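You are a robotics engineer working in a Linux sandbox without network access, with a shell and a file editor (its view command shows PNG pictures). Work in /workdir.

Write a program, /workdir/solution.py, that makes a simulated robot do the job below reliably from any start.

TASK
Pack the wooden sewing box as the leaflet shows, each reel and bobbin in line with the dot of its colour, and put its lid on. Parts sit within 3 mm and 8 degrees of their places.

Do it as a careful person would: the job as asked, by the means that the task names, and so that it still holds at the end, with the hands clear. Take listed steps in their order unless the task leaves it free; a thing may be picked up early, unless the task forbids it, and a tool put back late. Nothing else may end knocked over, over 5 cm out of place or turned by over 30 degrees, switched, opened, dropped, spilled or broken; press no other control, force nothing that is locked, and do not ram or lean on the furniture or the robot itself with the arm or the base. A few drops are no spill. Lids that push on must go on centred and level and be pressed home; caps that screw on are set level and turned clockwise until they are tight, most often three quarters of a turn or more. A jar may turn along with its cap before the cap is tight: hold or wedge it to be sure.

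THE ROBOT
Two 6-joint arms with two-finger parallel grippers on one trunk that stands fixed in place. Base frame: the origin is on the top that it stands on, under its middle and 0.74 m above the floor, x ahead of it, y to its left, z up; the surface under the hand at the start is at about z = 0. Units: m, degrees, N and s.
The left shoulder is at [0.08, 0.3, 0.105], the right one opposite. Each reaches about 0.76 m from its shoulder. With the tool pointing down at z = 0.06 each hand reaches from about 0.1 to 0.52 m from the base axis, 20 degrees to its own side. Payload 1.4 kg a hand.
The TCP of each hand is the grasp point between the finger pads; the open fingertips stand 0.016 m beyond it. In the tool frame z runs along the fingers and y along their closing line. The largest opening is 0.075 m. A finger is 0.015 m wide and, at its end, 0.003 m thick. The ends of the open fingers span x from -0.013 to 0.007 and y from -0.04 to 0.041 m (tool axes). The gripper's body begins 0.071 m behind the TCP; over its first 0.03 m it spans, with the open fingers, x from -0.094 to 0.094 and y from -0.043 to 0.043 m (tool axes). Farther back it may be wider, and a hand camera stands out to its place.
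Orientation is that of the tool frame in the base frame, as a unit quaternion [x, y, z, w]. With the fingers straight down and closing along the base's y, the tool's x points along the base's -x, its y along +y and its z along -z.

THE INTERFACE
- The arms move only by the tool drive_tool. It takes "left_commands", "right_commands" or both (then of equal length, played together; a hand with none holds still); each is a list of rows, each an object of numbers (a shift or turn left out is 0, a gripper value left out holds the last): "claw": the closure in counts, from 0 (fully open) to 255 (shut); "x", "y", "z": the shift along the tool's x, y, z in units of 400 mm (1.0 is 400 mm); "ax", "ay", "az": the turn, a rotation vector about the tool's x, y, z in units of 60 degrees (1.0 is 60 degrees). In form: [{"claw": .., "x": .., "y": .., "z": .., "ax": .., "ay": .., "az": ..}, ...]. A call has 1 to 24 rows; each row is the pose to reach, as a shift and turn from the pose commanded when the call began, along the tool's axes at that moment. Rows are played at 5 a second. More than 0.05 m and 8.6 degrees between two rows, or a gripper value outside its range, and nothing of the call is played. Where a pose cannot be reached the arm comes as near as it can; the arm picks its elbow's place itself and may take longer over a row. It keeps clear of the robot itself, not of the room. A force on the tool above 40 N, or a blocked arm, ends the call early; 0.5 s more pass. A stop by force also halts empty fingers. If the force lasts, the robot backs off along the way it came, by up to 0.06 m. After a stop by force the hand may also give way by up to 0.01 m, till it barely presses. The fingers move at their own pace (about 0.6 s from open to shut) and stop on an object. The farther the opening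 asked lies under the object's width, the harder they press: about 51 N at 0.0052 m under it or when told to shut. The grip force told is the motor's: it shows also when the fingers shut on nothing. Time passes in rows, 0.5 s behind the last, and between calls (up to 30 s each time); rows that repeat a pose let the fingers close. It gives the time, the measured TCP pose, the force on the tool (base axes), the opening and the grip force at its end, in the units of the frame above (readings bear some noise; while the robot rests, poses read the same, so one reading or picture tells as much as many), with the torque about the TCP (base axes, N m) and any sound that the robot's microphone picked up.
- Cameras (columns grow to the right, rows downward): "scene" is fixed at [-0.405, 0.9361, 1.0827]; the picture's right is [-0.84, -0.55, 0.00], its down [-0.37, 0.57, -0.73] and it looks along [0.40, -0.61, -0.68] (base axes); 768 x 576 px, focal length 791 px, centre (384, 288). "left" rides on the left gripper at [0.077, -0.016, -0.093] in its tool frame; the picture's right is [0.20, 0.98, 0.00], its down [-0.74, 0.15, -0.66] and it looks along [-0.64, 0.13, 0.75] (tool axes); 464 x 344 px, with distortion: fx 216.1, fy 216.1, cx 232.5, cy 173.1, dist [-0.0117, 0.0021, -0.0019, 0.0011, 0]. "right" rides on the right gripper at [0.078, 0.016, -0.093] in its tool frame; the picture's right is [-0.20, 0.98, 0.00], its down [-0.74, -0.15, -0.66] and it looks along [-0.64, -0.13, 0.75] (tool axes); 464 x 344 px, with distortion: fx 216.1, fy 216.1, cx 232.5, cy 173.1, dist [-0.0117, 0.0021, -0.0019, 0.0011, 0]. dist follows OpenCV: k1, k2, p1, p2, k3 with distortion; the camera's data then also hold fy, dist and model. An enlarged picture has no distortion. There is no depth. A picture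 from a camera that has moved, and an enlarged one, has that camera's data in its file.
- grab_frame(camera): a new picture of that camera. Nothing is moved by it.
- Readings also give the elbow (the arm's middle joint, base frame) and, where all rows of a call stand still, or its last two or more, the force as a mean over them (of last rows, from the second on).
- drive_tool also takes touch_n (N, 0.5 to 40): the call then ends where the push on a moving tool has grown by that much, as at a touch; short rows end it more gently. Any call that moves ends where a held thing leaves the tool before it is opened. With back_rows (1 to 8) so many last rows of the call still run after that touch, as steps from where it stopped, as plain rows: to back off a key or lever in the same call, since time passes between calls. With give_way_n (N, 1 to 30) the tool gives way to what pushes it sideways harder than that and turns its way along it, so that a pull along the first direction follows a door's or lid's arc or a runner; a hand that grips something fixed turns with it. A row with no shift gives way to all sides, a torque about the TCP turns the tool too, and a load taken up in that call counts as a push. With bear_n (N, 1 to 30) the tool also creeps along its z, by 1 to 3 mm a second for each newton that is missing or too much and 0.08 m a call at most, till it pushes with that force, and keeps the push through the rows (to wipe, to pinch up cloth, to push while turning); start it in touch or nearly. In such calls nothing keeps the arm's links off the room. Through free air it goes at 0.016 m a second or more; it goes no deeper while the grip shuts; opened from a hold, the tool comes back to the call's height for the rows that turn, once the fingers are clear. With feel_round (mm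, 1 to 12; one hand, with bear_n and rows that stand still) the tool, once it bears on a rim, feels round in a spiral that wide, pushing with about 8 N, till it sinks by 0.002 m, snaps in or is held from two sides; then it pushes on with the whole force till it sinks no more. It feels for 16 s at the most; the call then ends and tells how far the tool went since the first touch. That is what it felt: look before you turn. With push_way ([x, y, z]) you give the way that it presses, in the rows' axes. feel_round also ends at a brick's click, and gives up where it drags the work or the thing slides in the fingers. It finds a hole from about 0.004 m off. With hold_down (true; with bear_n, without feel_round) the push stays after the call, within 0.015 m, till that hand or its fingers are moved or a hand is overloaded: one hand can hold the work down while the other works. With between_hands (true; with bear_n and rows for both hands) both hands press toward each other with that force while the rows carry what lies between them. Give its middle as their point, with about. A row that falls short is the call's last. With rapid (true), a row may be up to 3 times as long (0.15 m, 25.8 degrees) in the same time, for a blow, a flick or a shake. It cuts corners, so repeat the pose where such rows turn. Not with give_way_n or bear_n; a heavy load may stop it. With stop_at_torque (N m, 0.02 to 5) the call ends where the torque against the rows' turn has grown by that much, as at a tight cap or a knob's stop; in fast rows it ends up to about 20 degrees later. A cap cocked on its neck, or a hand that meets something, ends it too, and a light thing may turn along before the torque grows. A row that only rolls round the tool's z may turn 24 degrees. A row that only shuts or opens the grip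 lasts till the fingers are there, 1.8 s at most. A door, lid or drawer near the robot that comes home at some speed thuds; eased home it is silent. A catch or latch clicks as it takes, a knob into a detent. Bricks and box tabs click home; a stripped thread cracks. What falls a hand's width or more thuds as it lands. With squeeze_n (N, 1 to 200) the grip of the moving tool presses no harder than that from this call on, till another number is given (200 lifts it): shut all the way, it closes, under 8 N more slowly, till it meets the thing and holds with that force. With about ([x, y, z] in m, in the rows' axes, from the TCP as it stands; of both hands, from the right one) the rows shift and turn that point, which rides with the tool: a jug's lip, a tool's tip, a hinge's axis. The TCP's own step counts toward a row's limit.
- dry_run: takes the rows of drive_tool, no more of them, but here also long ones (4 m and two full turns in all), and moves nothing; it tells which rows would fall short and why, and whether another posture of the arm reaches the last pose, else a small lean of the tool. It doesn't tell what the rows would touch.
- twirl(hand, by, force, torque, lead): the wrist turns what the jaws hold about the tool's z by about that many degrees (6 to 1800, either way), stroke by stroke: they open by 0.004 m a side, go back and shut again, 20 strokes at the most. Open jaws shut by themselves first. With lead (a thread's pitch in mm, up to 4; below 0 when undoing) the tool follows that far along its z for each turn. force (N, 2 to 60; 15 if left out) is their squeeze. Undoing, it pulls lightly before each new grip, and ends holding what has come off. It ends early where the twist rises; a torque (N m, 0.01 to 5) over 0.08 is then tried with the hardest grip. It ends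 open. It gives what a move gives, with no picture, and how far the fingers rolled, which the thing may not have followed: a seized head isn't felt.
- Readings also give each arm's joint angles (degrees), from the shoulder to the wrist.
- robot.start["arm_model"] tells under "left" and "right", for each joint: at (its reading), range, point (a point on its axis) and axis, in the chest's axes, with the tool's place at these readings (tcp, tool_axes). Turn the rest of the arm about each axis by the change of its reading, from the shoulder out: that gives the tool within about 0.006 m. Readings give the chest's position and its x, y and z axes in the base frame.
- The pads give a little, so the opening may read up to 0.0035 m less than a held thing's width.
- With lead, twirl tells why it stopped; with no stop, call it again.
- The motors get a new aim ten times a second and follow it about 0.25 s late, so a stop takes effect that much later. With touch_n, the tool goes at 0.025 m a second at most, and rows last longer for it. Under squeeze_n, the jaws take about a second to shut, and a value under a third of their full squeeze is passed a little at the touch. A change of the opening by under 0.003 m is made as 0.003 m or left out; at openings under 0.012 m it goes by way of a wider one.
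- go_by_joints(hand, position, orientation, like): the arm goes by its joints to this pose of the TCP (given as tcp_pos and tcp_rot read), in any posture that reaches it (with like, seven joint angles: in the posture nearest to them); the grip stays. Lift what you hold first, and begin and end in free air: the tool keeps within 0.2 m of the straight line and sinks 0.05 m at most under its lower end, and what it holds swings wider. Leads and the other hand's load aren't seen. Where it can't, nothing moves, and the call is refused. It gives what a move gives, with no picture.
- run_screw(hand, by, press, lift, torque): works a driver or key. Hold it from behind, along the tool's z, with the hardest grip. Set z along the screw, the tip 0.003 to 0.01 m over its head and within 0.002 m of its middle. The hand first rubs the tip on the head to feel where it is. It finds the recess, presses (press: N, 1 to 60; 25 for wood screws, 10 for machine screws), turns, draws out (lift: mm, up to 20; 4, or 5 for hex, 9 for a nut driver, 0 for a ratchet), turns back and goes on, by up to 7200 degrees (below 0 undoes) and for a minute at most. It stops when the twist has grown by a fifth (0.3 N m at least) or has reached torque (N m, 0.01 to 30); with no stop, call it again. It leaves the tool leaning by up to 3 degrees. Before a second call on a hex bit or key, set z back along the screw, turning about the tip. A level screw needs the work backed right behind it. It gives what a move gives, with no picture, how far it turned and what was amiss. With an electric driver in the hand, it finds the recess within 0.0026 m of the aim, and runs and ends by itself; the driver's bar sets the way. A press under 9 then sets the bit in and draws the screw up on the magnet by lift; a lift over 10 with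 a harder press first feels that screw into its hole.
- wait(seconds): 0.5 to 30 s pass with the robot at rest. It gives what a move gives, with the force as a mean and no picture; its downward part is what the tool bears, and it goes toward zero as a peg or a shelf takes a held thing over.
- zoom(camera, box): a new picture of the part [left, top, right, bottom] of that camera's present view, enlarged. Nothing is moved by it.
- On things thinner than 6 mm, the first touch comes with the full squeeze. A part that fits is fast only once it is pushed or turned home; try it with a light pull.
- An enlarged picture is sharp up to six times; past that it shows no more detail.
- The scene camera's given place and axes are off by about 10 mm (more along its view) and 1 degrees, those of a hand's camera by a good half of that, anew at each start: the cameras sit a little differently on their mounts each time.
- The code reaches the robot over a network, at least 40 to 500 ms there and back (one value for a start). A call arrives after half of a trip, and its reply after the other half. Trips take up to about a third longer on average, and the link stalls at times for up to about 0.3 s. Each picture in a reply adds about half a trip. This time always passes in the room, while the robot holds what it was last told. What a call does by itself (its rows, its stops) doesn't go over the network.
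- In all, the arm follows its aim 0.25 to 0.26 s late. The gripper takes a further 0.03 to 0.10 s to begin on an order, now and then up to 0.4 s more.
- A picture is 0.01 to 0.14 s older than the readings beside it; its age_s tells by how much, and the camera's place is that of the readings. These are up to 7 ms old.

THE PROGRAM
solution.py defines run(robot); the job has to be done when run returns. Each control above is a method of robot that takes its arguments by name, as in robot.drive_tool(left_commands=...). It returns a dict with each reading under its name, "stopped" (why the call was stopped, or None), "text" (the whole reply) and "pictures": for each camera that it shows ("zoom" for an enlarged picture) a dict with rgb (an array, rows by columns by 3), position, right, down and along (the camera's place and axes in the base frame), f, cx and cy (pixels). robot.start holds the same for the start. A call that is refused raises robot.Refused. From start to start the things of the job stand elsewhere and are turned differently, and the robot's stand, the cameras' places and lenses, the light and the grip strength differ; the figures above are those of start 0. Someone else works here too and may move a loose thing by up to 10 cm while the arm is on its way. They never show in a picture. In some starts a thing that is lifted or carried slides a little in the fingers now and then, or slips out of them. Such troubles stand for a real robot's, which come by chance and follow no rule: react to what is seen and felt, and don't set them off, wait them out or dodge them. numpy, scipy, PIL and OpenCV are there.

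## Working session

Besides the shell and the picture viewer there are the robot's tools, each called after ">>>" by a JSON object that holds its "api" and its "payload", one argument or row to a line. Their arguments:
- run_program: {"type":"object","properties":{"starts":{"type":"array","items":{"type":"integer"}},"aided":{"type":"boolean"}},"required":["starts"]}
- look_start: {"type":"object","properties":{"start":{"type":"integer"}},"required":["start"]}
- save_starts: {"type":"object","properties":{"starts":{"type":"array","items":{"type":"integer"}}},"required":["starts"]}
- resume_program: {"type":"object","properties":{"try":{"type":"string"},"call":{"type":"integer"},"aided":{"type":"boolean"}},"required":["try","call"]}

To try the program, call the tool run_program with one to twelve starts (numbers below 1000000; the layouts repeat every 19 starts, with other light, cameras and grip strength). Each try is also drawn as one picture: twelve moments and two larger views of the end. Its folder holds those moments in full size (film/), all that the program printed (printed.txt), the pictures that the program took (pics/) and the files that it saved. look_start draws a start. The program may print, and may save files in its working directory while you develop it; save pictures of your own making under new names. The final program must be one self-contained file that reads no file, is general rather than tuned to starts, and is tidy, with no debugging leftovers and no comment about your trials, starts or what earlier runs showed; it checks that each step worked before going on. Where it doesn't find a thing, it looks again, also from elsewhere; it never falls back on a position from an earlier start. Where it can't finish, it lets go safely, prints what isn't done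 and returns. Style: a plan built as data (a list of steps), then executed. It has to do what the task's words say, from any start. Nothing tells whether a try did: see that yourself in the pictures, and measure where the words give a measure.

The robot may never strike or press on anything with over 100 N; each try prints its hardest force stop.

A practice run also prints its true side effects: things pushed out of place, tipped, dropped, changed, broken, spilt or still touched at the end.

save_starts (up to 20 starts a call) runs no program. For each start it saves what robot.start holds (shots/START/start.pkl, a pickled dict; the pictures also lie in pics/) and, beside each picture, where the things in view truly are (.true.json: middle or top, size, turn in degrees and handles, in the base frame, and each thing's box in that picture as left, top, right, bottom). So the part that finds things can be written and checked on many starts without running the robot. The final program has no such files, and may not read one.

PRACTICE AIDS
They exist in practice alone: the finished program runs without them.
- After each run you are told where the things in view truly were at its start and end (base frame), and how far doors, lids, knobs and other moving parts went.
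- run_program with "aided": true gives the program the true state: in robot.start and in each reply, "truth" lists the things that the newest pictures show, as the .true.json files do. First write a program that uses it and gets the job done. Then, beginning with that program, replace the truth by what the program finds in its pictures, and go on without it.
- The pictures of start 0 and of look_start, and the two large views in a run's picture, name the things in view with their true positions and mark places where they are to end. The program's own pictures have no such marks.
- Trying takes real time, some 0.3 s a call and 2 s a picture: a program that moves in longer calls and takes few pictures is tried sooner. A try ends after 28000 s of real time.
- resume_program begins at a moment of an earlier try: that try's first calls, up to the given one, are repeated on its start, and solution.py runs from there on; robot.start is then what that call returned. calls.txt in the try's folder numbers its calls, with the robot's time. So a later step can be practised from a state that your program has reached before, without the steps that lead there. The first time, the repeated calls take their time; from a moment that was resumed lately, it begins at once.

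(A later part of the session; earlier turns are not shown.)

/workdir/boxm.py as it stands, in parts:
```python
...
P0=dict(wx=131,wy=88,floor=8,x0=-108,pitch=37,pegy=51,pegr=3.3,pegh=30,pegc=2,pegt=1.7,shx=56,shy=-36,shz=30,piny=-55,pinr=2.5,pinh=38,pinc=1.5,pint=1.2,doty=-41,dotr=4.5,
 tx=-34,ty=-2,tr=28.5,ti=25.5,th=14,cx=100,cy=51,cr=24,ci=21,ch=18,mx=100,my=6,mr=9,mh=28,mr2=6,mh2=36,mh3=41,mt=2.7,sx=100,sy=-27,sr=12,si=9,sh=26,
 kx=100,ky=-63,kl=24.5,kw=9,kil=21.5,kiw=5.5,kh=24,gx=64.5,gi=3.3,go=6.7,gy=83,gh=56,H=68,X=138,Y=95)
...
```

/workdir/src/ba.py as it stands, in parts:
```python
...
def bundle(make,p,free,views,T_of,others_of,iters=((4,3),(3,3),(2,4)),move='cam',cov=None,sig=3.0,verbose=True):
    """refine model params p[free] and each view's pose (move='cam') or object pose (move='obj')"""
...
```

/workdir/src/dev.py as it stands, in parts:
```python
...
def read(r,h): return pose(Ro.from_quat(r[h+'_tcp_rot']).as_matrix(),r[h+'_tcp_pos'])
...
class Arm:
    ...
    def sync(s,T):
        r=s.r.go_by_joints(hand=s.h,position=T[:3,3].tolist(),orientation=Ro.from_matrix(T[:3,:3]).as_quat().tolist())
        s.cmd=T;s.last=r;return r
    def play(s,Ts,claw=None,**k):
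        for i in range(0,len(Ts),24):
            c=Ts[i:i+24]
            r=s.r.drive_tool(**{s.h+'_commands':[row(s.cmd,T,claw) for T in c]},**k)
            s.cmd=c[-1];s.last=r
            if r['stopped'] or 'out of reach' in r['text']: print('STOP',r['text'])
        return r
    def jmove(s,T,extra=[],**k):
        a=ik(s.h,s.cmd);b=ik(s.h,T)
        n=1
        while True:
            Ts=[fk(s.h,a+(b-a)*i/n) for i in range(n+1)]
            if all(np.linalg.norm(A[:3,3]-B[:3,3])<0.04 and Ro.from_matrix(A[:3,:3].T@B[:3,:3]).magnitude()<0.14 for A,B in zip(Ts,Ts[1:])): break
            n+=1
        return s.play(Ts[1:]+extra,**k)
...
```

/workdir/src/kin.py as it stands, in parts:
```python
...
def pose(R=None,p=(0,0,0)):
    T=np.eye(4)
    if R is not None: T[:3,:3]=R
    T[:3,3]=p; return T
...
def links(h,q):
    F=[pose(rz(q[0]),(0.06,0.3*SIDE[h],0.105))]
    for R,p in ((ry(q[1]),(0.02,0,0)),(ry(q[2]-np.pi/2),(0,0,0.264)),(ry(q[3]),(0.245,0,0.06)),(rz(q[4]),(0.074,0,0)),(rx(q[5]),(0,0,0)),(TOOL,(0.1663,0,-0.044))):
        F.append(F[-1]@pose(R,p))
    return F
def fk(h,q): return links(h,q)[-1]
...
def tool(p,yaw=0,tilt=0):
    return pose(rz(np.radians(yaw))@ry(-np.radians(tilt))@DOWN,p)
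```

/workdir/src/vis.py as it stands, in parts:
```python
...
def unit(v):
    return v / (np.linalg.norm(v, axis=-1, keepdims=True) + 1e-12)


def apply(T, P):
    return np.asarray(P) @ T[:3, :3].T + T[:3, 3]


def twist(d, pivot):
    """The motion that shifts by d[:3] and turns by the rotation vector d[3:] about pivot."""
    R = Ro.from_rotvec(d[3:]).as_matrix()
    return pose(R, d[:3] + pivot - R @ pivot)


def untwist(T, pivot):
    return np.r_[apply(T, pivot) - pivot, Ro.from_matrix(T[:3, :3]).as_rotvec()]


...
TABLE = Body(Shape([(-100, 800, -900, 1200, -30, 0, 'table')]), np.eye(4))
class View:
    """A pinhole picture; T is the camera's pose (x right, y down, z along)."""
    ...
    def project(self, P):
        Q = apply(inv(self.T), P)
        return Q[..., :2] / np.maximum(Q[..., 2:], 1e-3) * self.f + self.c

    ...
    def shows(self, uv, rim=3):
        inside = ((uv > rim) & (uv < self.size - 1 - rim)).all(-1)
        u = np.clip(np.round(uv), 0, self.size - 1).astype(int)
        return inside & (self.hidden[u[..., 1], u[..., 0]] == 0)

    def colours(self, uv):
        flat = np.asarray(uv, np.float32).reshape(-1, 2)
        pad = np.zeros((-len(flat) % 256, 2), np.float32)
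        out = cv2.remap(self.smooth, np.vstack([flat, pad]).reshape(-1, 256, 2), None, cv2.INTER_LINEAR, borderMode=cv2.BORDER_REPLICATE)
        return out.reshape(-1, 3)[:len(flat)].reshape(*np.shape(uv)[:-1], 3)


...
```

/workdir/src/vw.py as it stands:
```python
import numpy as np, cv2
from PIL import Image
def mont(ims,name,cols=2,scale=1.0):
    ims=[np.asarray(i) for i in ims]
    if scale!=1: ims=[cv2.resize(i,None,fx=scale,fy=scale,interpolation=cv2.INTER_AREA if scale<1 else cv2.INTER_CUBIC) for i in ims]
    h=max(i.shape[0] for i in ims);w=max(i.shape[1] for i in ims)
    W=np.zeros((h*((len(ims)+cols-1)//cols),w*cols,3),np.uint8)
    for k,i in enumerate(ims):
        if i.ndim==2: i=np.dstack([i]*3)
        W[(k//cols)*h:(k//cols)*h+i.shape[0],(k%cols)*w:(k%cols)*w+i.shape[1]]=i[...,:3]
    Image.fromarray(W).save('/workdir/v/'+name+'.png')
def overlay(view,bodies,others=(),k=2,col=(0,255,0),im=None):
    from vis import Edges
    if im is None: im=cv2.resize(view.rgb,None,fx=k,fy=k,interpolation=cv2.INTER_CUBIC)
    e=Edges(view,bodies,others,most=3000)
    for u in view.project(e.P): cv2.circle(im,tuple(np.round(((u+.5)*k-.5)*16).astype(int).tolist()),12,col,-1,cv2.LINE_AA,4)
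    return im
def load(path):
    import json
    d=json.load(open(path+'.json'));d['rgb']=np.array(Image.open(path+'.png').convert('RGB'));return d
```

View /workdir/v/a.png

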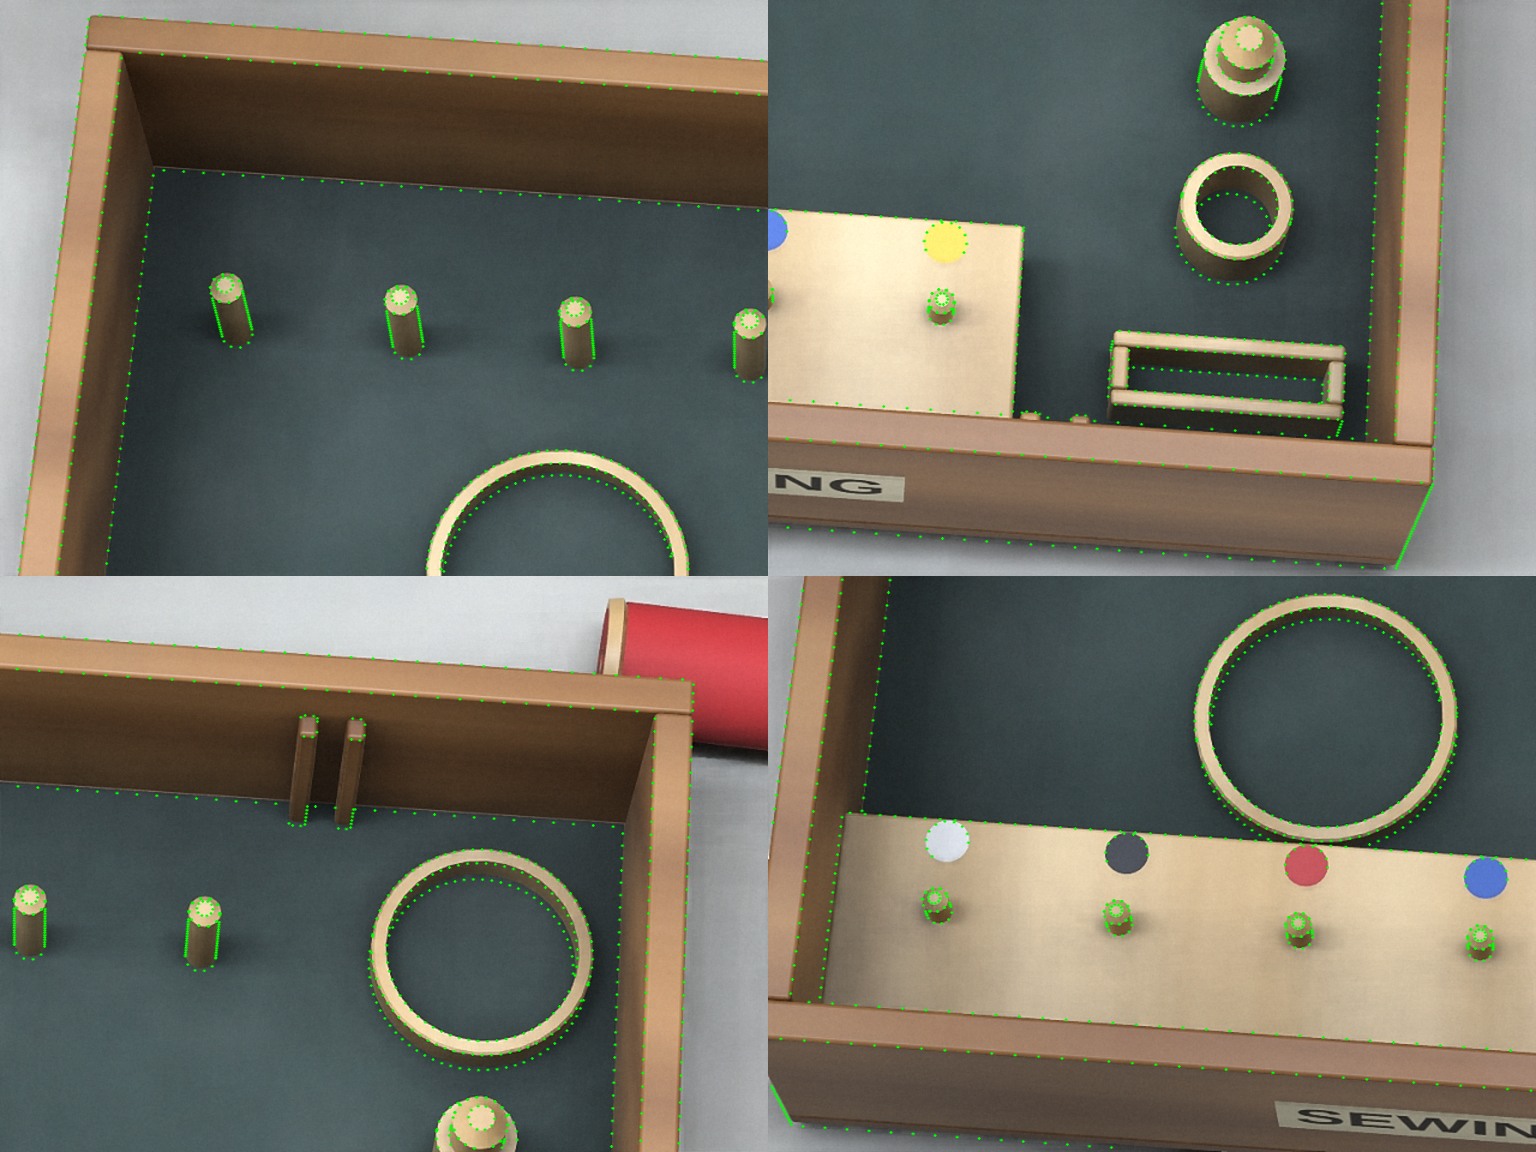

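```bash
cd /workdir; cat > t.py <<'E'
from boxm import *
from vw import *
from ba import *
import pickle,time
np.set_printoptions(precision=2,suppress=True,linewidth=150)
p,Ts=pickle.load(open('boxfit.pkl','rb'));p.update(floor=8.6,mh2=34)
TB=pose(rz(-np.pi/2),(0.32,0.138,0))
o=pickle.load(open('runs/004_start5/cal1.pkl','rb'))
m=cv2.dilate((np.percentile([y['pic']['rgb'].max(2) for y in o],85,axis=0)<105).astype(np.uint8),np.ones((9,9)))
V=[View(x['pic']) for x in o]
for v in V: v.hidden=m
V+=[View(load(f'runs/003_start5/pics/0{k}_zoom')) for k in (12,13,14,15,16)]
for v,T in zip(V,Ts): v.T=T
free=[k for k in P0 if k not in('H','X','Y')]
p=bundle(make,p,free,V,[TB]*len(V),lambda i:[TABLE],iters=((2,5),(1,5)),sig=0.5)
pickle.dump((p,[v.T for v in V]),open('boxfit2.pkl','wb'))
E
time python3 t.py
cat > t2.py <<'E'
from boxm import *
import pickle
from scipy.optimize import least_squares
np.set_printoptions(precision=2,suppress=True,linewidth=170)
p,Ts=pickle.load(open('boxfit2.pkl','rb'))
o=pickle.load(open('runs/004_start5/cal1.pkl','rb'))
Q=np.array([ik('left',x['T']) for x in o]);C=np.array([ik('left',x['cmd']) for x in o])
M=[inv(x['T'])@View(x['pic']).T for x in o];print(np.std([m[:3,3] for m in M],0)*1000);M0=M[0]
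def grav(q):
    F=links('left',q);ms=[(1,(0,0,.13),1.2),(2,(.12,0,.05),.9),(3,(.05,0,0),.4),(4,(.03,0,0),.35),(5,(.08,0,0),.7)]
    ax=[2,1,1,1,2,0];t=np.zeros(6)
    for j in range(6):
        for k,c,m in ms:
            if k>=j: t[j]+=np.cross(apply(F[k],c)-F[j][:3,3],[0,0,-9.8*m])@F[j][:3,ax[j]]
    return t
G=np.array([grav(q) for q in Q]);print(G.mean(0),G.std(0))
def fitm(feat,names):
    nf=[f.shape[1] for f in feat]
    def res(x):
        r=[];dq=np.zeros((30,6));k=12
        for j,f in enumerate(feat):
            dq[:,j]=np.radians(f@x[k:k+nf[j]]);k+=nf[j]
        B=twist(np.r_[x[6:9]/1e3,np.radians(x[9:12])],np.array([.32,.138,0]));Mo=M0@twist(np.r_[x[:3]/1e3,np.radians(x[3:6])],np.zeros(3))
        for q,d,T in zip(Q,dq,Ts):
            A=fk('left',q+d)@Mo;e=untwist(B@T@inv(A),apply(A,(0,0,.15)));r.append(np.r_[e[:3]*1e3,np.degrees(e[3:])*3])
        return np.r_[np.ravel(r),x[:6]/[15,15,15,2,2,2],x[6:12]/[1,1,.1,.02,.02,1],x[12:]/10]
    s=least_squares(res,np.zeros(12+sum(nf)),loss='soft_l1');r=s.fun[:180].reshape(30,6)
    print(names,'rms mm',r[:,:3].std(0),'deg',r[:,3:].std(0)/3);print('  mount',s.x[:6],'box',s.x[6:12]);k=12
    for j in range(6): print('  j',j,s.x[k:k+nf[j]]);k+=nf[j]
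    return r
one=np.ones((30,1));dirn=np.sign(np.diff(np.vstack([C[:1],C]),axis=0))
fitm([one]*6,'offset')
fitm([np.c_[one,G[:,j]] for j in range(6)],'grav')
fitm([np.c_[one,G[:,j],dirn[:,j]] for j in range(6)],'grav+back')
r=fitm([np.c_[one,G[:,j],dirn[:,j],np.tanh(G[:,j]/.03),Q[:,j]-Q[:,j].mean()] for j in range(6)],'all');
E
python3 t2.py
```

```text
2 score 0.661 0.55 step 0.01
1 score 0.64 0.54 step 0.017
wx=130.27, wy=87.13, floor=8.71, x0=-108.08, pitch=37.03, pegy=50.03, pegr=3.31, pegh=34.64, pegc=1.68, pegt=1.88, shx=55.93, shy=-36.22, shz=32.13, piny=-56.09, pinr=2.56, pinh=41.27(±0.10), pinc=0.94(±0.11), pint=1.31, doty=-40.98, dotr=4.37, tx=-34.02, ty=-1.97, tr=27.67, ti=24.60, th=14.27, cx=100.13, cy=52.09, cr=23.72, ci=20.51, ch=16.23, mx=100.09, my=6.01, mr=8.49, mh=26.66, mr2=5.73, mh2=35.51, mh3=38.57(±0.10), mt=2.77, sx=100.04, sy=-26.08, sr=11.63, si=8.43, sh=24.20, kx=99.99, ky=-62.08, kl=23.85, kw=7.89, kil=20.68, kiw=4.76, kh=22.05, gx=64.05, gi=3.28, go=6.72, gy=82.26, gh=54.68
[0.39 0.29 0.31]
[ 0.    5.97  4.89  0.22  0.03 -0.  ] [0.   1.81 0.16 0.17 0.11 0.  ]
offset rms mm [0.71 0.92 0.84] deg [0.28 0.21 0.16]
  mount [-0.79 -5.42 -3.92 -0.21 -0.12 -0.09] box [-7.02  0.88  0.   -0.01  0.01 -0.09]
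  j 0 [-0.01]
  j 1 [0.09]
  j 2 [0.62]
  j 3 [1.68]
  j 4 [0.51]
  j 5 [-0.96]
grav rms mm [0.57 0.75 0.8 ] deg [0.27 0.17 0.16]
  mount [-0.5  -7.25 -1.82 -0.36 -0.07 -0.08] box [-9.21  0.88  0.   -0.01  0.01 -0.08]
  j 0 [-0.16 -0.  ]
  j 1 [-0.8   0.07]
  j 2 [ 1.76 -0.25]
  j 3 [2.04 0.95]
  j 4 [0.44 1.36]
  j 5 [-1.11  0.  ]
grav+back rms mm [0.53 0.62 0.78] deg [0.25 0.17 0.12]
  mount [-0.45 -7.06 -1.99 -0.33 -0.05 -0.06] box [-7.73  0.8   0.   -0.01  0.01  0.07]
  j 0 [-0.07  0.   -0.11]
  j 1 [-0.53  0.07 -0.03]
  j 2 [ 1.44 -0.23  0.02]
  j 3 [ 2.01  0.87 -0.02]
  j 4 [0.44 1.53 0.06]
  j 5 [-1.16  0.   -0.05]
all rms mm [0.45 0.59 0.79] deg [0.25 0.16 0.12]
  mount [-0.39 -6.72 -2.23 -0.28 -0.06 -0.07] box [-6.    0.74 -0.   -0.01  0.01  0.15]
  j 0 [ 0.   -0.   -0.09 -0.   -0.44]
  j 1 [ 1.21 -0.37 -0.02  1.21  3.07]
  j 2 [-0.94  0.39  0.03 -0.94  0.05]
  j 3 [ 1.96  0.25 -0.    0.15  0.27]
  j 4 [ 0.54 -1.54  0.05  0.07 -1.53]
  j 5 [-1.16  0.   -0.08  0.    0.04]
real	0m18.079s
user	0m31.041s
sys	0m0.415s
```

```bash
cd /workdir; cat > t.py <<'E'
from boxm import *
import pickle,glob
np.set_printoptions(precision=5,suppress=True,linewidth=170)
for h in SIDE:
    M=[]
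    for s in range(19):
        d=pickle.load(open(f'shots/{s}/start.pkl','rb'));m=d['arm_model'][h]
        T=pose(Ro.from_matrix(np.array(m['tool_axes']).T).as_matrix(),d[h+'_tcp_pos'])
        M.append(inv(T)@View(d['pictures'][h]).T)
    P=np.array([m[:3,3] for m in M]);r=Ro.from_matrix([m[:3,:3] for m in M])
    print(h,P.mean(0),P.std(0),r.mean().as_rotvec(),np.degrees((r*r.mean().inv()).as_rotvec().std(0)))
E
python3 t.py
python3 - <<'E'
s=open('/workdir/t2.py').read()
s=s.replace("M0=M[0]","M0=pose(Ro.from_matrix([m[:3,:3] for m in M]).mean().as_matrix(),np.mean([m[:3,3] for m in M],0));print(M0[:3,3]*1e3,Ro.from_matrix(M0[:3,:3]).as_rotvec()*1e3);Q=np.array([ik('left',View(x['pic']).T@inv(M0)) for x in o])")
s+="print(r)\n"
open('/workdir/t2.py','w').write(s)
E
python3 t2.py
```

```text
left [ 0.07528 -0.01596 -0.09266] [0.00062 0.00016 0.0005 ] [-0.59968 -0.48821  1.30397] [0.06049 0.05884 0.04184]
right [ 0.07732  0.01609 -0.09302] [0.00079 0.00024 0.00092] [-0.5152  -0.6326   1.69009] [0.05923 0.06018 0.04355]
[0.39 0.29 0.31]
[ 75.14 -15.87 -92.65] [-600.4  -487.78 1304.45]
[ 0.    5.97  4.89  0.22  0.03 -0.  ] [0.   1.81 0.16 0.17 0.1  0.  ]
offset rms mm [0.62 0.93 0.85] deg [0.3  0.19 0.15]
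  mount [-0.73 -5.16 -4.32 -0.06  0.02  0.03] box [-6.52  0.84  0.01 -0.01  0.01 -0.05]
  j 0 [0.05]
  j 1 [0.19]
  j 2 [0.49]
  j 3 [1.69]
  j 4 [0.39]
  j 5 [-0.81]
grav rms mm [0.48 0.71 0.77] deg [0.29 0.15 0.15]
  mount [-0.45 -6.77 -2.45 -0.2   0.06  0.04] box [-8.86  0.86  0.   -0.01  0.01 -0.04]
  j 0 [-0.1  0. ]
  j 1 [-0.77  0.08]
  j 2 [ 2.18 -0.34]
  j 3 [1.98 0.95]
  j 4 [0.33 1.34]
  j 5 [-0.96  0.  ]
grav+back rms mm [0.4  0.55 0.79] deg [0.25 0.16 0.11]
  mount [-0.45 -6.25 -2.89 -0.14  0.08  0.06] box [-7.03  0.76  0.   -0.01  0.01  0.12]
  j 0 [-0.   -0.   -0.12]
  j 1 [-0.37  0.06 -0.03]
  j 2 [ 1.79 -0.3   0.  ]
  j 3 [ 1.86  0.84 -0.01]
  j 4 [0.32 1.63 0.12]
  j 5 [-1.02  0.   -0.01]
all rms mm [0.28 0.48 0.78] deg [0.24 0.15 0.11]
  mount [-0.4  -6.08 -2.99 -0.09  0.07  0.05] box [-5.61  0.73 -0.   -0.01  0.01  0.17]
  j 0 [ 0.06 -0.   -0.09  0.   -0.37]
  j 1 [ 1.3  -0.39 -0.03  1.3   3.21]
  j 2 [-0.78  0.33  0.01 -0.78  0.05]
  j 3 [1.85 0.16 0.01 0.18 0.24]
  j 4 [ 0.41 -1.19  0.1   0.08 -1.32]
  j 5 [-1.01  0.   -0.04 -0.    0.04]
[[-0.    0.63 -0.29  1.84 -0.12  0.84]
 [-0.45 -0.16 -0.63  0.54  0.31 -0.32]
 [ 0.61  0.16  0.11  0.28 -0.19  0.3 ]
 [ 0.04 -0.11  0.53 -0.51  0.06 -0.07]
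 [-0.18 -0.34 -0.62  0.15  0.64 -0.13]
 [-0.22 -0.63 -0.5   0.07  0.01 -0.08]
 [ 0.04  0.19 -0.94  0.65 -0.27 -0.06]
 [ 0.43  0.16  1.18 -1.19 -0.27  0.23]
 [ 0.07 -0.58  0.9  -0.4  -0.35 -0.29]
 [ 0.53 -0.24  0.22 -0.85  0.26  0.2 ]
 [-0.04 -0.85  0.19 -0.34  0.29 -0.53]
 [ 0.07 -0.06  1.62 -0.66 -1.37  0.41]
 [ 0.06 -0.17 -0.69  0.05 -0.66  0.31]
 [ 0.11 -0.19  0.36 -0.   -0.06 -0.01]
 [-0.14  0.03 -0.09  0.63  0.42 -0.14]
 [ 0.01  0.02  0.11  0.44  0.12 -0.43]
 [-0.13  0.4  -0.09  0.91 -0.15 -0.1 ]
 [ 0.25  0.27  0.45 -0.51 -0.25  0.27]
 [ 0.32  0.77 -1.72  1.23 -0.74 -0.16]
 [-0.06  0.46 -0.37  1.24  0.04 -0.09]
 [-0.09 -0.28  0.93 -0.35 -1.18  0.49]
 [ 0.4   0.85  0.66  0.37  0.1   0.16]
 [-0.13  0.46 -0.33  0.06  0.13  0.28]
 [-0.16 -0.35 -0.18  0.48  0.2  -0.26]
 [-0.38 -0.98 -0.38  0.22 -0.35 -0.46]
 [ 0.01  0.09 -0.66 -1.35 -0.56  0.24]
 [-0.01 -0.71  1.65 -0.65 -0.03  0.67]
 [ 0.47  0.94  0.23  0.27  0.06  0.06]
 [ 0.27 -0.15  0.3  -0.25  0.07 -0.39]
 [-0.62 -0.23 -1.53  1.08  0.29 -0.35]]
```

```bash
cd /workdir
cat > solution.py <<'E'
import sys,os; sys.path.insert(0,'/workdir/src')
from dev import *
def szoom(robot,P,w):
    p=robot.start['pictures']['scene'];d=np.array(P)-p['position'];u=p['cx']+p['f']*(d@p['right'])/(d@p['along']);v=p['cy']+p['f']*(d@p['down'])/(d@p['along'])
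    return robot.zoom(camera='scene',box=[max(0,int(u-w)),max(0,int(v-w*.75)),min(768,int(u+w)),min(576,int(v+w*.75))])['pictures']['zoom']
def run(robot):
    L=Arm(robot,'left'); R=Arm(robot,'right'); out={}
    L.sync(tool((0.14,0.13,0.1),-60,-5)); R.sync(tool((0.12,-0.5,0.1),-70,-5))
    for A in (L,R):
        for c in (0,85,170,255,0):
            r=A.play([A.cmd]*4,claw=c);print(c,r[A.h+'_opening'],r[A.h+'_gripper_force'])
            out[A.h,c]=(r[A.h+'_opening'],robot.zoom(camera=A.h,box=[0,0,464,344])['pictures']['zoom'],robot.zoom(camera=A.h,box=[140,110,340,260])['pictures']['zoom'])
    for roll in (0,90,-90):
        q=np.radians([-60,-35,130,5,0,roll]);T=fk('left',q);print(T[:3,3]);L.jmove(T)
        for c in (0,255):
            r=L.play([L.cmd]*4,claw=c)
            out['side',roll,c]=(L.T(),szoom(robot,(L.T()@[-.02,0,-.05,1])[:3],130))
    pickle.dump(out,open('grip.pkl','wb'))
E
```

```text
(no output)
```

>>> {"api": "run_program", "payload": {
  "starts": [5]
}}

```text
start 5: the program ran to its end; ended at 49 s after 47 calls; force stops 0; side effects: none; picture: runs/005_start5/film.png
truly, at the start (base frame, m): wooden sewing box middle [0.32, 0.138, 0.034], turned -90.0 degrees; cotton reel middle [0.436, -0.179, 0.028], turned -93.0 degrees; plastic bobbin middle [0.211, -0.222, 0.006], turned -73.0 degrees; cotton reel middle [0.375, -0.258, 0.028], turned -90.0 degrees; plastic bobbin middle [0.339, -0.123, 0.012], turned -90.0 degrees; cotton reel middle [0.44, -0.007, 0.015], turned -3.0 degrees; plastic bobbin middle [0.096, -0.171, 0.006], turned -87.0 degrees; cotton reel middle [0.373, -0.206, 0.028], turned -90.0 degrees; plastic bobbin middle [0.3, -0.098, 0.012], turned 85.0 degrees; cotton reel middle [0.435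, -0.258, 0.028], turned -90.0 degrees; plastic bobbin middle [0.319, -0.293, 0.009], turned -74.0 degrees; pink tape measure middle [0.09, -0.044, 0.009], turned 8.0 degrees; green pincushion middle [0.315, -0.196, 0.026], turned -90.0 degrees; brass thimble middle [0.348, -0.074, 0.017], turned 174.0 degrees; purple needle tube middle [0.435, -0.219, 0.032], turned -31.0 degrees; blue marking chalk middle [0.375, -0.072, 0.026], turned -90.0 degrees
truly, at the end (base frame, m): wooden sewing box middle [0.32, 0.138, 0.034], turned -90.0 degrees; cotton reel middle [0.436, -0.179, 0.028], turned -93.0 degrees; plastic bobbin middle [0.211, -0.222, 0.006], turned -73.0 degrees; cotton reel middle [0.375, -0.258, 0.028], turned -90.0 degrees; plastic bobbin middle [0.339, -0.123, 0.012], turned -90.0 degrees; cotton reel middle [0.44, -0.007, 0.015], turned -3.0 degrees; plastic bobbin middle [0.096, -0.171, 0.006], turned -87.0 degrees; cotton reel middle [0.373, -0.206, 0.028], turned -90.0 degrees; plastic bobbin middle [0.3, -0.098, 0.012], turned 85.0 degrees; cotton reel middle [0.435, -0.258, 0.028], turned -90.0 degrees; plastic bobbin middle [0.319, -0.293, 0.009], turned -74.0 degrees; pink tape measure middle [0.09, -0.044, 0.009], turned 8.0 degrees; green pincushion middle [0.315, -0.196, 0.026], turned -90.0 degrees; brass thimble middle [0.348, -0.074, 0.017], turned 174.0 degrees; purple needle tube middle [0.435, -0.219, 0.032], turned -31.0 degrees; blue marking chalk middle [0.375, -0.072, 0.026], turned -90.0 degrees
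0 0.0751 0.0
85 0.05 0.0
170 0.0251 0.0
255 0.0 46.1
0 0.0748 0.1
0 0.0751 0.0
85 0.05 0.0
170 0.0251 0.0
255 0.0 45.9
0 0.0751 0.0
[ 0.2334 -0.0004  0.2746]
[0.2754 0.015  0.3179]
[ 0.1992 -0.029   0.3179]
```

```bash
cd /workdir; python3 -c "
import sys;sys.path.insert(0,'src')
from vw import *
from vis import *
import pickle
o=pickle.load(open('runs/005_start5/grip.pkl','rb'))
g=lambda a:(255*(a/255.)**.6).astype(np.uint8)
mont([g(o[h,c][1]['rgb']) for h in ('left','right') for c in (0,255)],'a',2,1.7)
ims=[]
for r,c in ((0,0),(90,0),(-90,0),(0,255)):
    T,p=o['side',r,c];v=View(p);im=g(p['rgb']).copy()
    ims.append(im)
mont(ims,'b',2)
"
```

```text
(no output)
```

View /workdir/v/a.png

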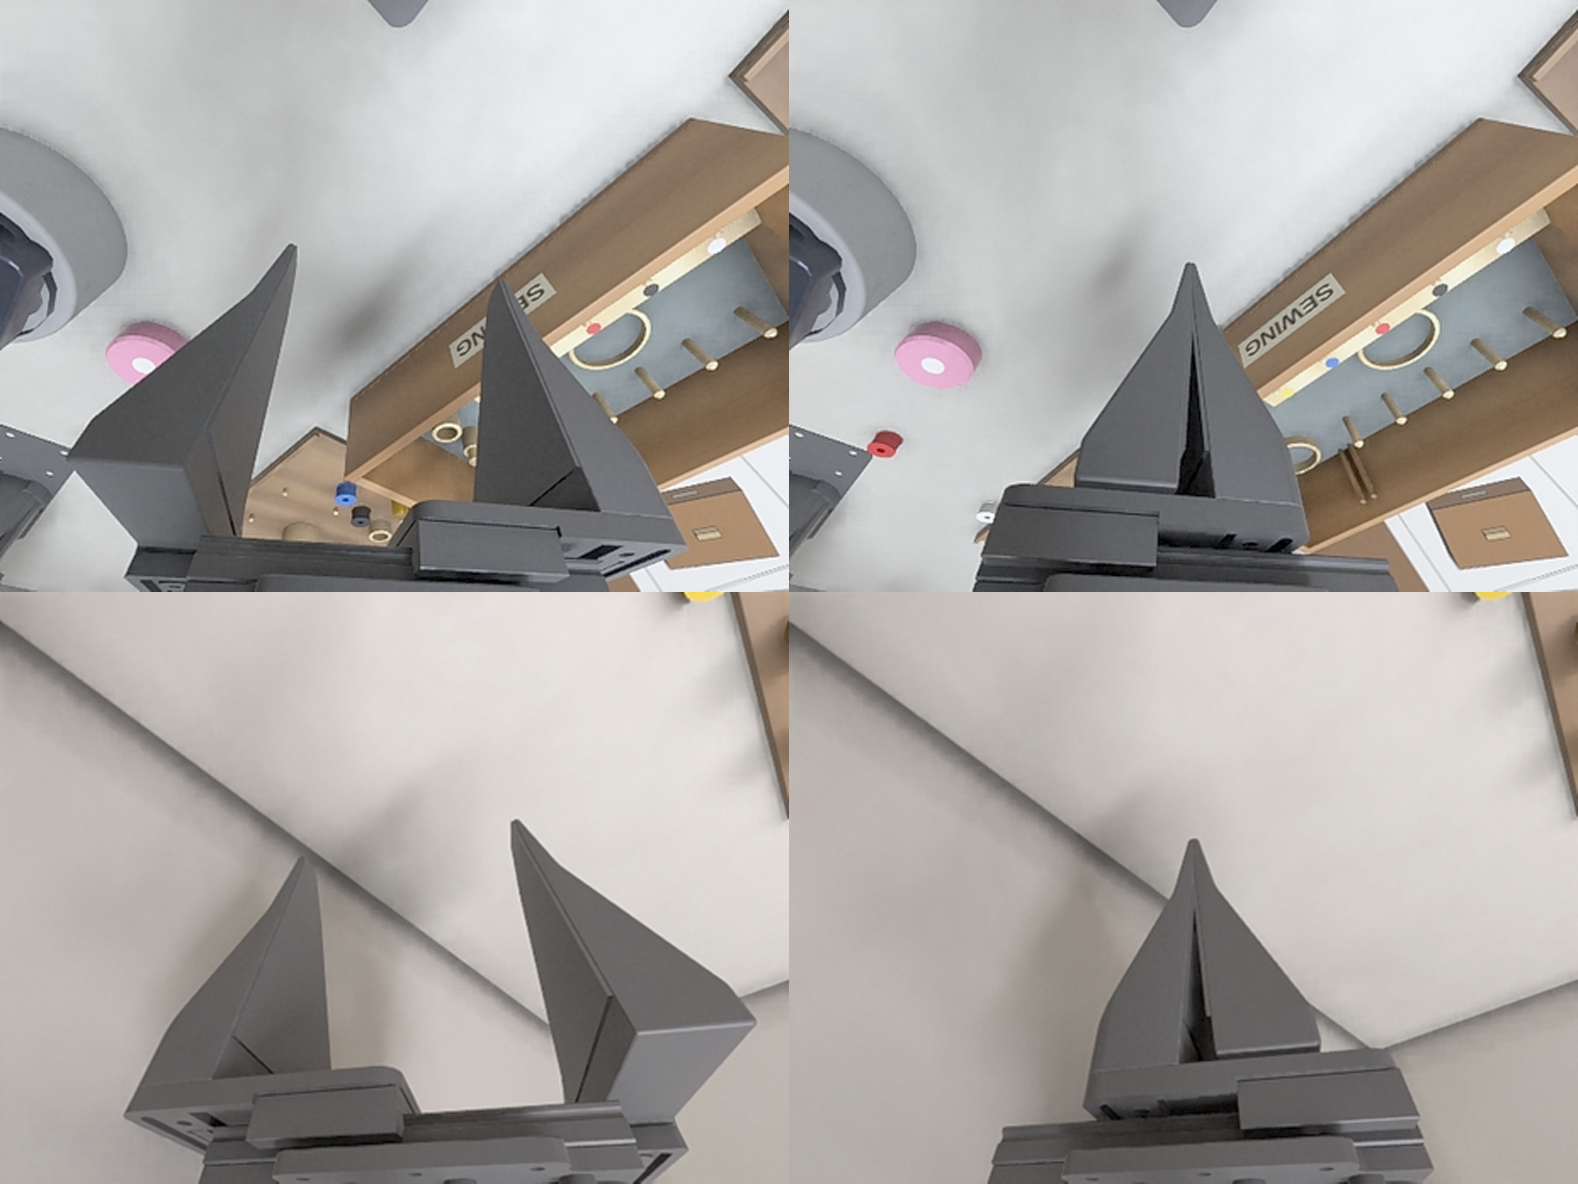

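View /workdir/v/b.png

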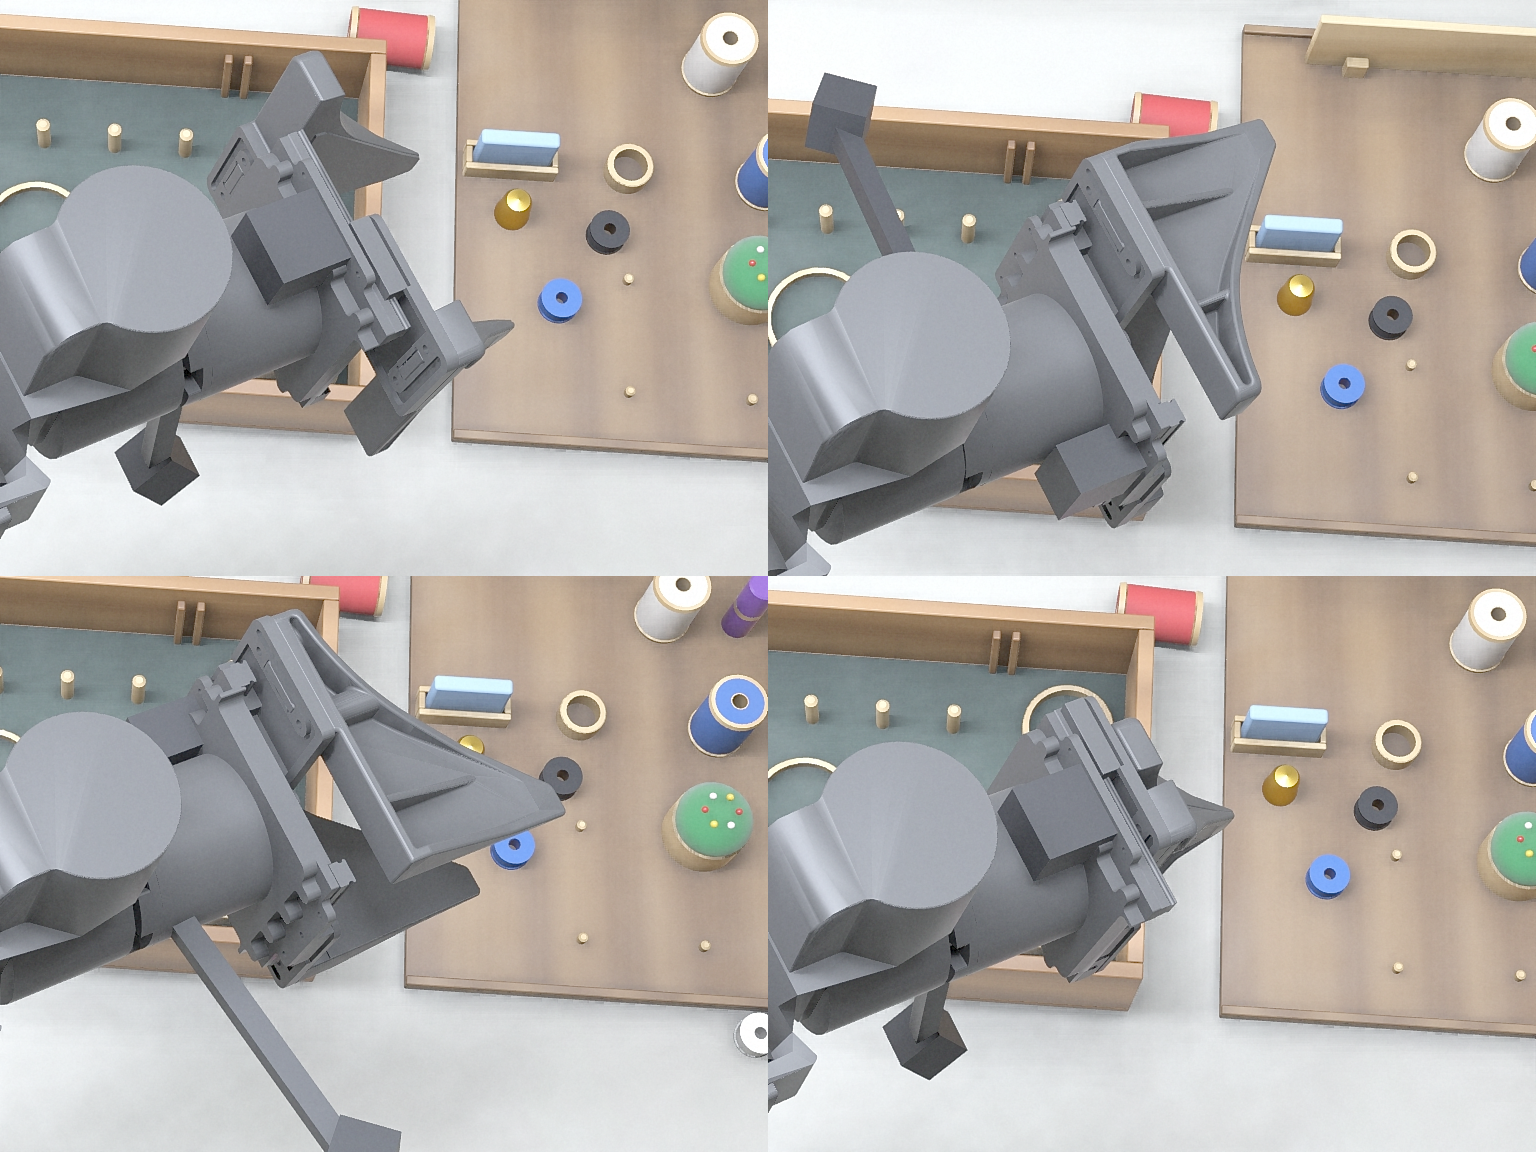

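```bash
cd /workdir; cat > t.py <<'E'
from boxm import *
from vw import *
import pickle
from scipy.optimize import least_squares
from scipy.spatial import ConvexHull
np.set_printoptions(precision=1,suppress=True,linewidth=170)
o=pickle.load(open('runs/005_start5/grip.pkl','rb'))
MOUNT={'left':pose(Ro.from_rotvec([-0.5998,-0.4881,1.3041]).as_matrix(),(0.0752,-0.0159,-0.0927)),'right':pose(Ro.from_rotvec([-0.5152,-0.6326,1.6901]).as_matrix(),(0.0774,0.0161,-0.0930))}
data=[]
for h in SIDE:
    for c in (0,85,170,255):
        for k in (1,2):
            v=View(o[h,c][k]);g=v.smooth.min(2);big=cv2.resize(g,None,fx=4,fy=4,interpolation=cv2.INTER_CUBIC)
            m=(big<125).astype(np.uint8);cs=cv2.findContours(m,cv2.RETR_LIST,cv2.CHAIN_APPROX_NONE)[0]
            U=(np.vstack([x[:,0] for x in cs if len(x)>300])[::10]+.5)/4-.5
            gy,gx=np.gradient(g);ui=np.round(U).astype(int).clip(0,[463,347]);n=unit(np.c_[gx[ui[:,1],ui[:,0]],gy[ui[:,1],ui[:,0]]])
            a=v.colours(U+3*n);b=v.colours(U-3*n);good=(a.min(1)>150)&(np.ptp(a,axis=1)<35)&(b.max(1)<85)&(np.ptp(b,axis=1)<15)&v.shows(U)
            N=(U-v.c)/v.f;good&=(N[:,1]<0.42)&(N[:,1]>-.3)&(N[:,0]*SIDE[h]>-.9)&(N[:,0]*SIDE[h]<.75)
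            data.append((h,o[h,c][0],N[good]+n[good]*.12/v.f,v,k,c))
Z=[16,13,-4,-30,-60]
x0=np.array([[[-3,3,0,1.5],[-6,6,0,2.5],[-15,7,0,6],[-40,7,0,16],[-75,8,0,28]]]*2,float)
def pieces(h,op,S,Z,cam):
    out=[]
    for k,s in enumerate((-1,1)):
        s*=SIDE[h];L=[np.array([[x,s*(op*500+y),z] for x,y in ((r[0],r[2]),(r[1],r[2]),(r[1],r[3]),(r[0]+(r[1]-r[0])*.0,r[3]*.6))])/1000 for r,z in zip(S[k],Z)]
        for a,b in zip(L,L[1:]):
            Q=apply(inv(cam),np.vstack([a,b]));out.append(Q[:,:2]/Q[:,2:])
    return out
def unpack(x):
    S=x[:40].reshape(2,5,4).copy();S[:,:3,2]=0;S[1,:3]=S[0,:3];z=np.array(Z,float);z[1:]+=x[40:44]
    return S,z,{h:MOUNT[h]@twist(np.r_[x[44+6*i:47+6*i]/1e3,np.radians(x[47+6*i:50+6*i])],np.zeros(3)) for i,h in enumerate(SIDE)}
X0=np.r_[x0.ravel(),np.zeros(16)]
def res(x):
    S,z,cam=unpack(x);r=[]
    for h,op,N,*_ in data:
        d=[]
        for p in pieces(h,op,S,z,cam[h]):
            E=ConvexHull(p).equations;d.append((N@E[:,:2].T+E[:,2]).max(1))
        r.append(np.min(d,0)*400)
    return np.r_[np.concatenate(r),(x-X0)/np.r_[[3]*44,[3,3,3,.1,.1,.1]*2],(S[0,2,1]-7)*10]
x=X0.copy();x[44:47]=(-0.5,-6,-3)
for fs in (10,3,.7):
    s=least_squares(res,x,loss='cauchy',f_scale=fs,max_nfev=25,diff_step=None,x_scale=1.0);x=s.x;print(np.median(np.abs(s.fun)),np.percentile(np.abs(s.fun),90))
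S,z,cam=unpack(x);print(S,z,x[44:50],x[50:]);pickle.dump((S,z,cam),open('fing.pkl','wb'))
ims=[]
for h,op,N,v,k,c in data:
    if c in(0,255) and (k==1 or h=='right'):
        im=(255*(v.rgb/255.)**.6).astype(np.uint8)
        for p in pieces(h,op,S,z,cam[h]): cv2.polylines(im,[np.round((p[ConvexHull(p).vertices]*v.f+v.c)*16).astype(np.int32)],True,(0,255,0),1,cv2.LINE_AA,4)
        for u in N*v.f+v.c: cv2.circle(im,tuple(np.round(u).astype(int).tolist()),0,(255,0,0))
        ims.append(im)
mont(ims,'a',3,1.1)
E
time python3 t.py
```

```text
1.3386517530811881 20.9618068687388
1.2045325276325403 20.780189296455507
0.8949387393292096 21.167439008539155
[[[  3.9   3.9   0.    0.2]
  [  1.9   1.9   0.    4.1]
  [-23.8   6.6   0.    4.4]
  [-45.3   7.6   1.6  12.2]
  [-75.1   7.5   3.7  24.8]]

 [[  3.9   3.9   0.    0.2]
  [  1.9   1.9   0.    4.1]
  [-23.8   6.6   0.    4.4]
  [-40.1   4.7  -0.4  14.2]
  [-75.    9.6   0.   29.9]]] [ 16.   18.8  -5.5 -28.  -57.7] [-0.3 -5.6 -1.8 -0.5 -0.  -0.1] [-4.1  0.4  0.7 -0.8  0.2  0.4]
real	0m34.057s
user	0m38.334s
sys	0m0.735s
```

View /workdir/v/a.png

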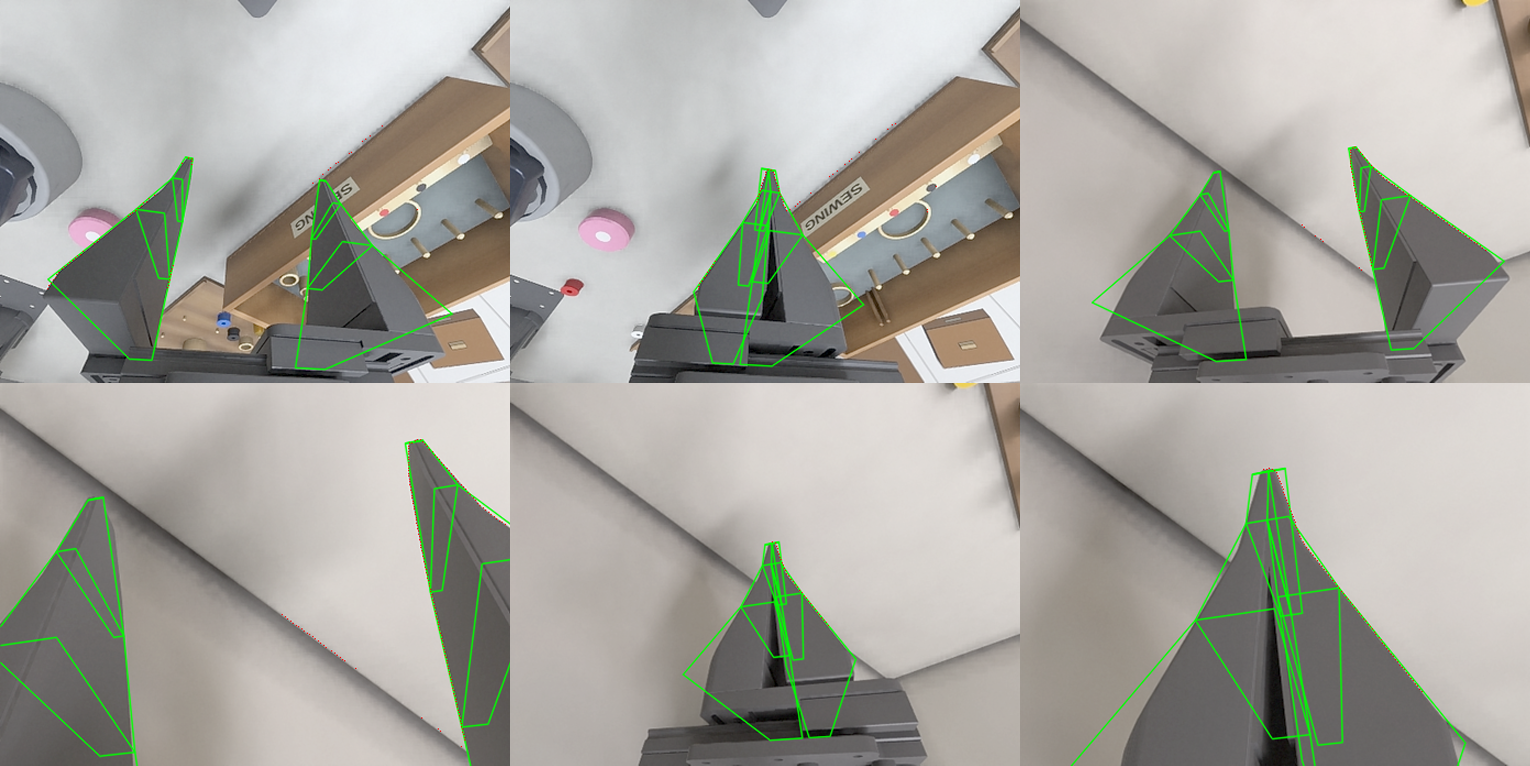

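```bash
cd /workdir; cat > t.py <<'E'
from boxm import *
from vw import *
import pickle
o=pickle.load(open('runs/005_start5/grip.pkl','rb'))
p,Ts=pickle.load(open('boxfit2.pkl','rb'))
MOUNT={'left':pose(Ro.from_rotvec([-0.5998,-0.4881,1.3041]).as_matrix(),(0.0752,-0.0159,-0.0927)),'right':pose(Ro.from_rotvec([-0.5152,-0.6326,1.6901]).as_matrix(),(0.0774,0.0161,-0.0930))}
def rect(v,T,y,xr=(-60,30),zr=(-60,30),k=8):
    X,Zg=np.meshgrid(np.arange(xr[0],xr[1],1/k),np.arange(zr[0],zr[1],1/k));P=np.stack([X,0*X+y,Zg],-1)/1000
    im=(255*(v.colours(v.project(apply(T,P))).clip(0,255)/255)**.6).astype(np.uint8)
    for x in range(xr[0],xr[1],10): im[:,(x-xr[0])*k]=(255,0,0) if x==0 else (0,200,0)
    for z in range(zr[0],zr[1],10): im[(z-zr[0])*k]=(255,0,0) if z==0 else (0,200,0)
    return im
ims=[]
for roll,y in ((-90,37.5),(-90,-37.5),(90,37.5),(90,-37.5)):
    T,pic=o['side',roll,0];v=View(pic);v.T=Ts[30]
    T=pose(None,(0.0065,-0.0008,0))@fk('left',ik('left',T)+np.radians([.05,.19,.49,1.69,.39,-.81]))
    ims.append(rect(v,T,y,(-100,30),(-90,30),4))
v=View(o['left',0][1]);v.T=MOUNT['left']@twist(np.r_[-.4e-3,-6e-3,-3e-3,0,0,0],np.zeros(3))
ims.append(rect(v,np.eye(4),37.5,(-100,30),(-90,30),4));ims.append(rect(v,np.eye(4),-37.5,(-100,30),(-90,30),4))
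mont(ims,'a',3)
g=lambda a:(255*(a/255.)**.6).astype(np.uint8)
mont([g(o[h,c][2]['rgb']) for h in ('left','right') for c in (0,255)],'b',2,1.7)
E
python3 t.py
```

```text
(no output)
```

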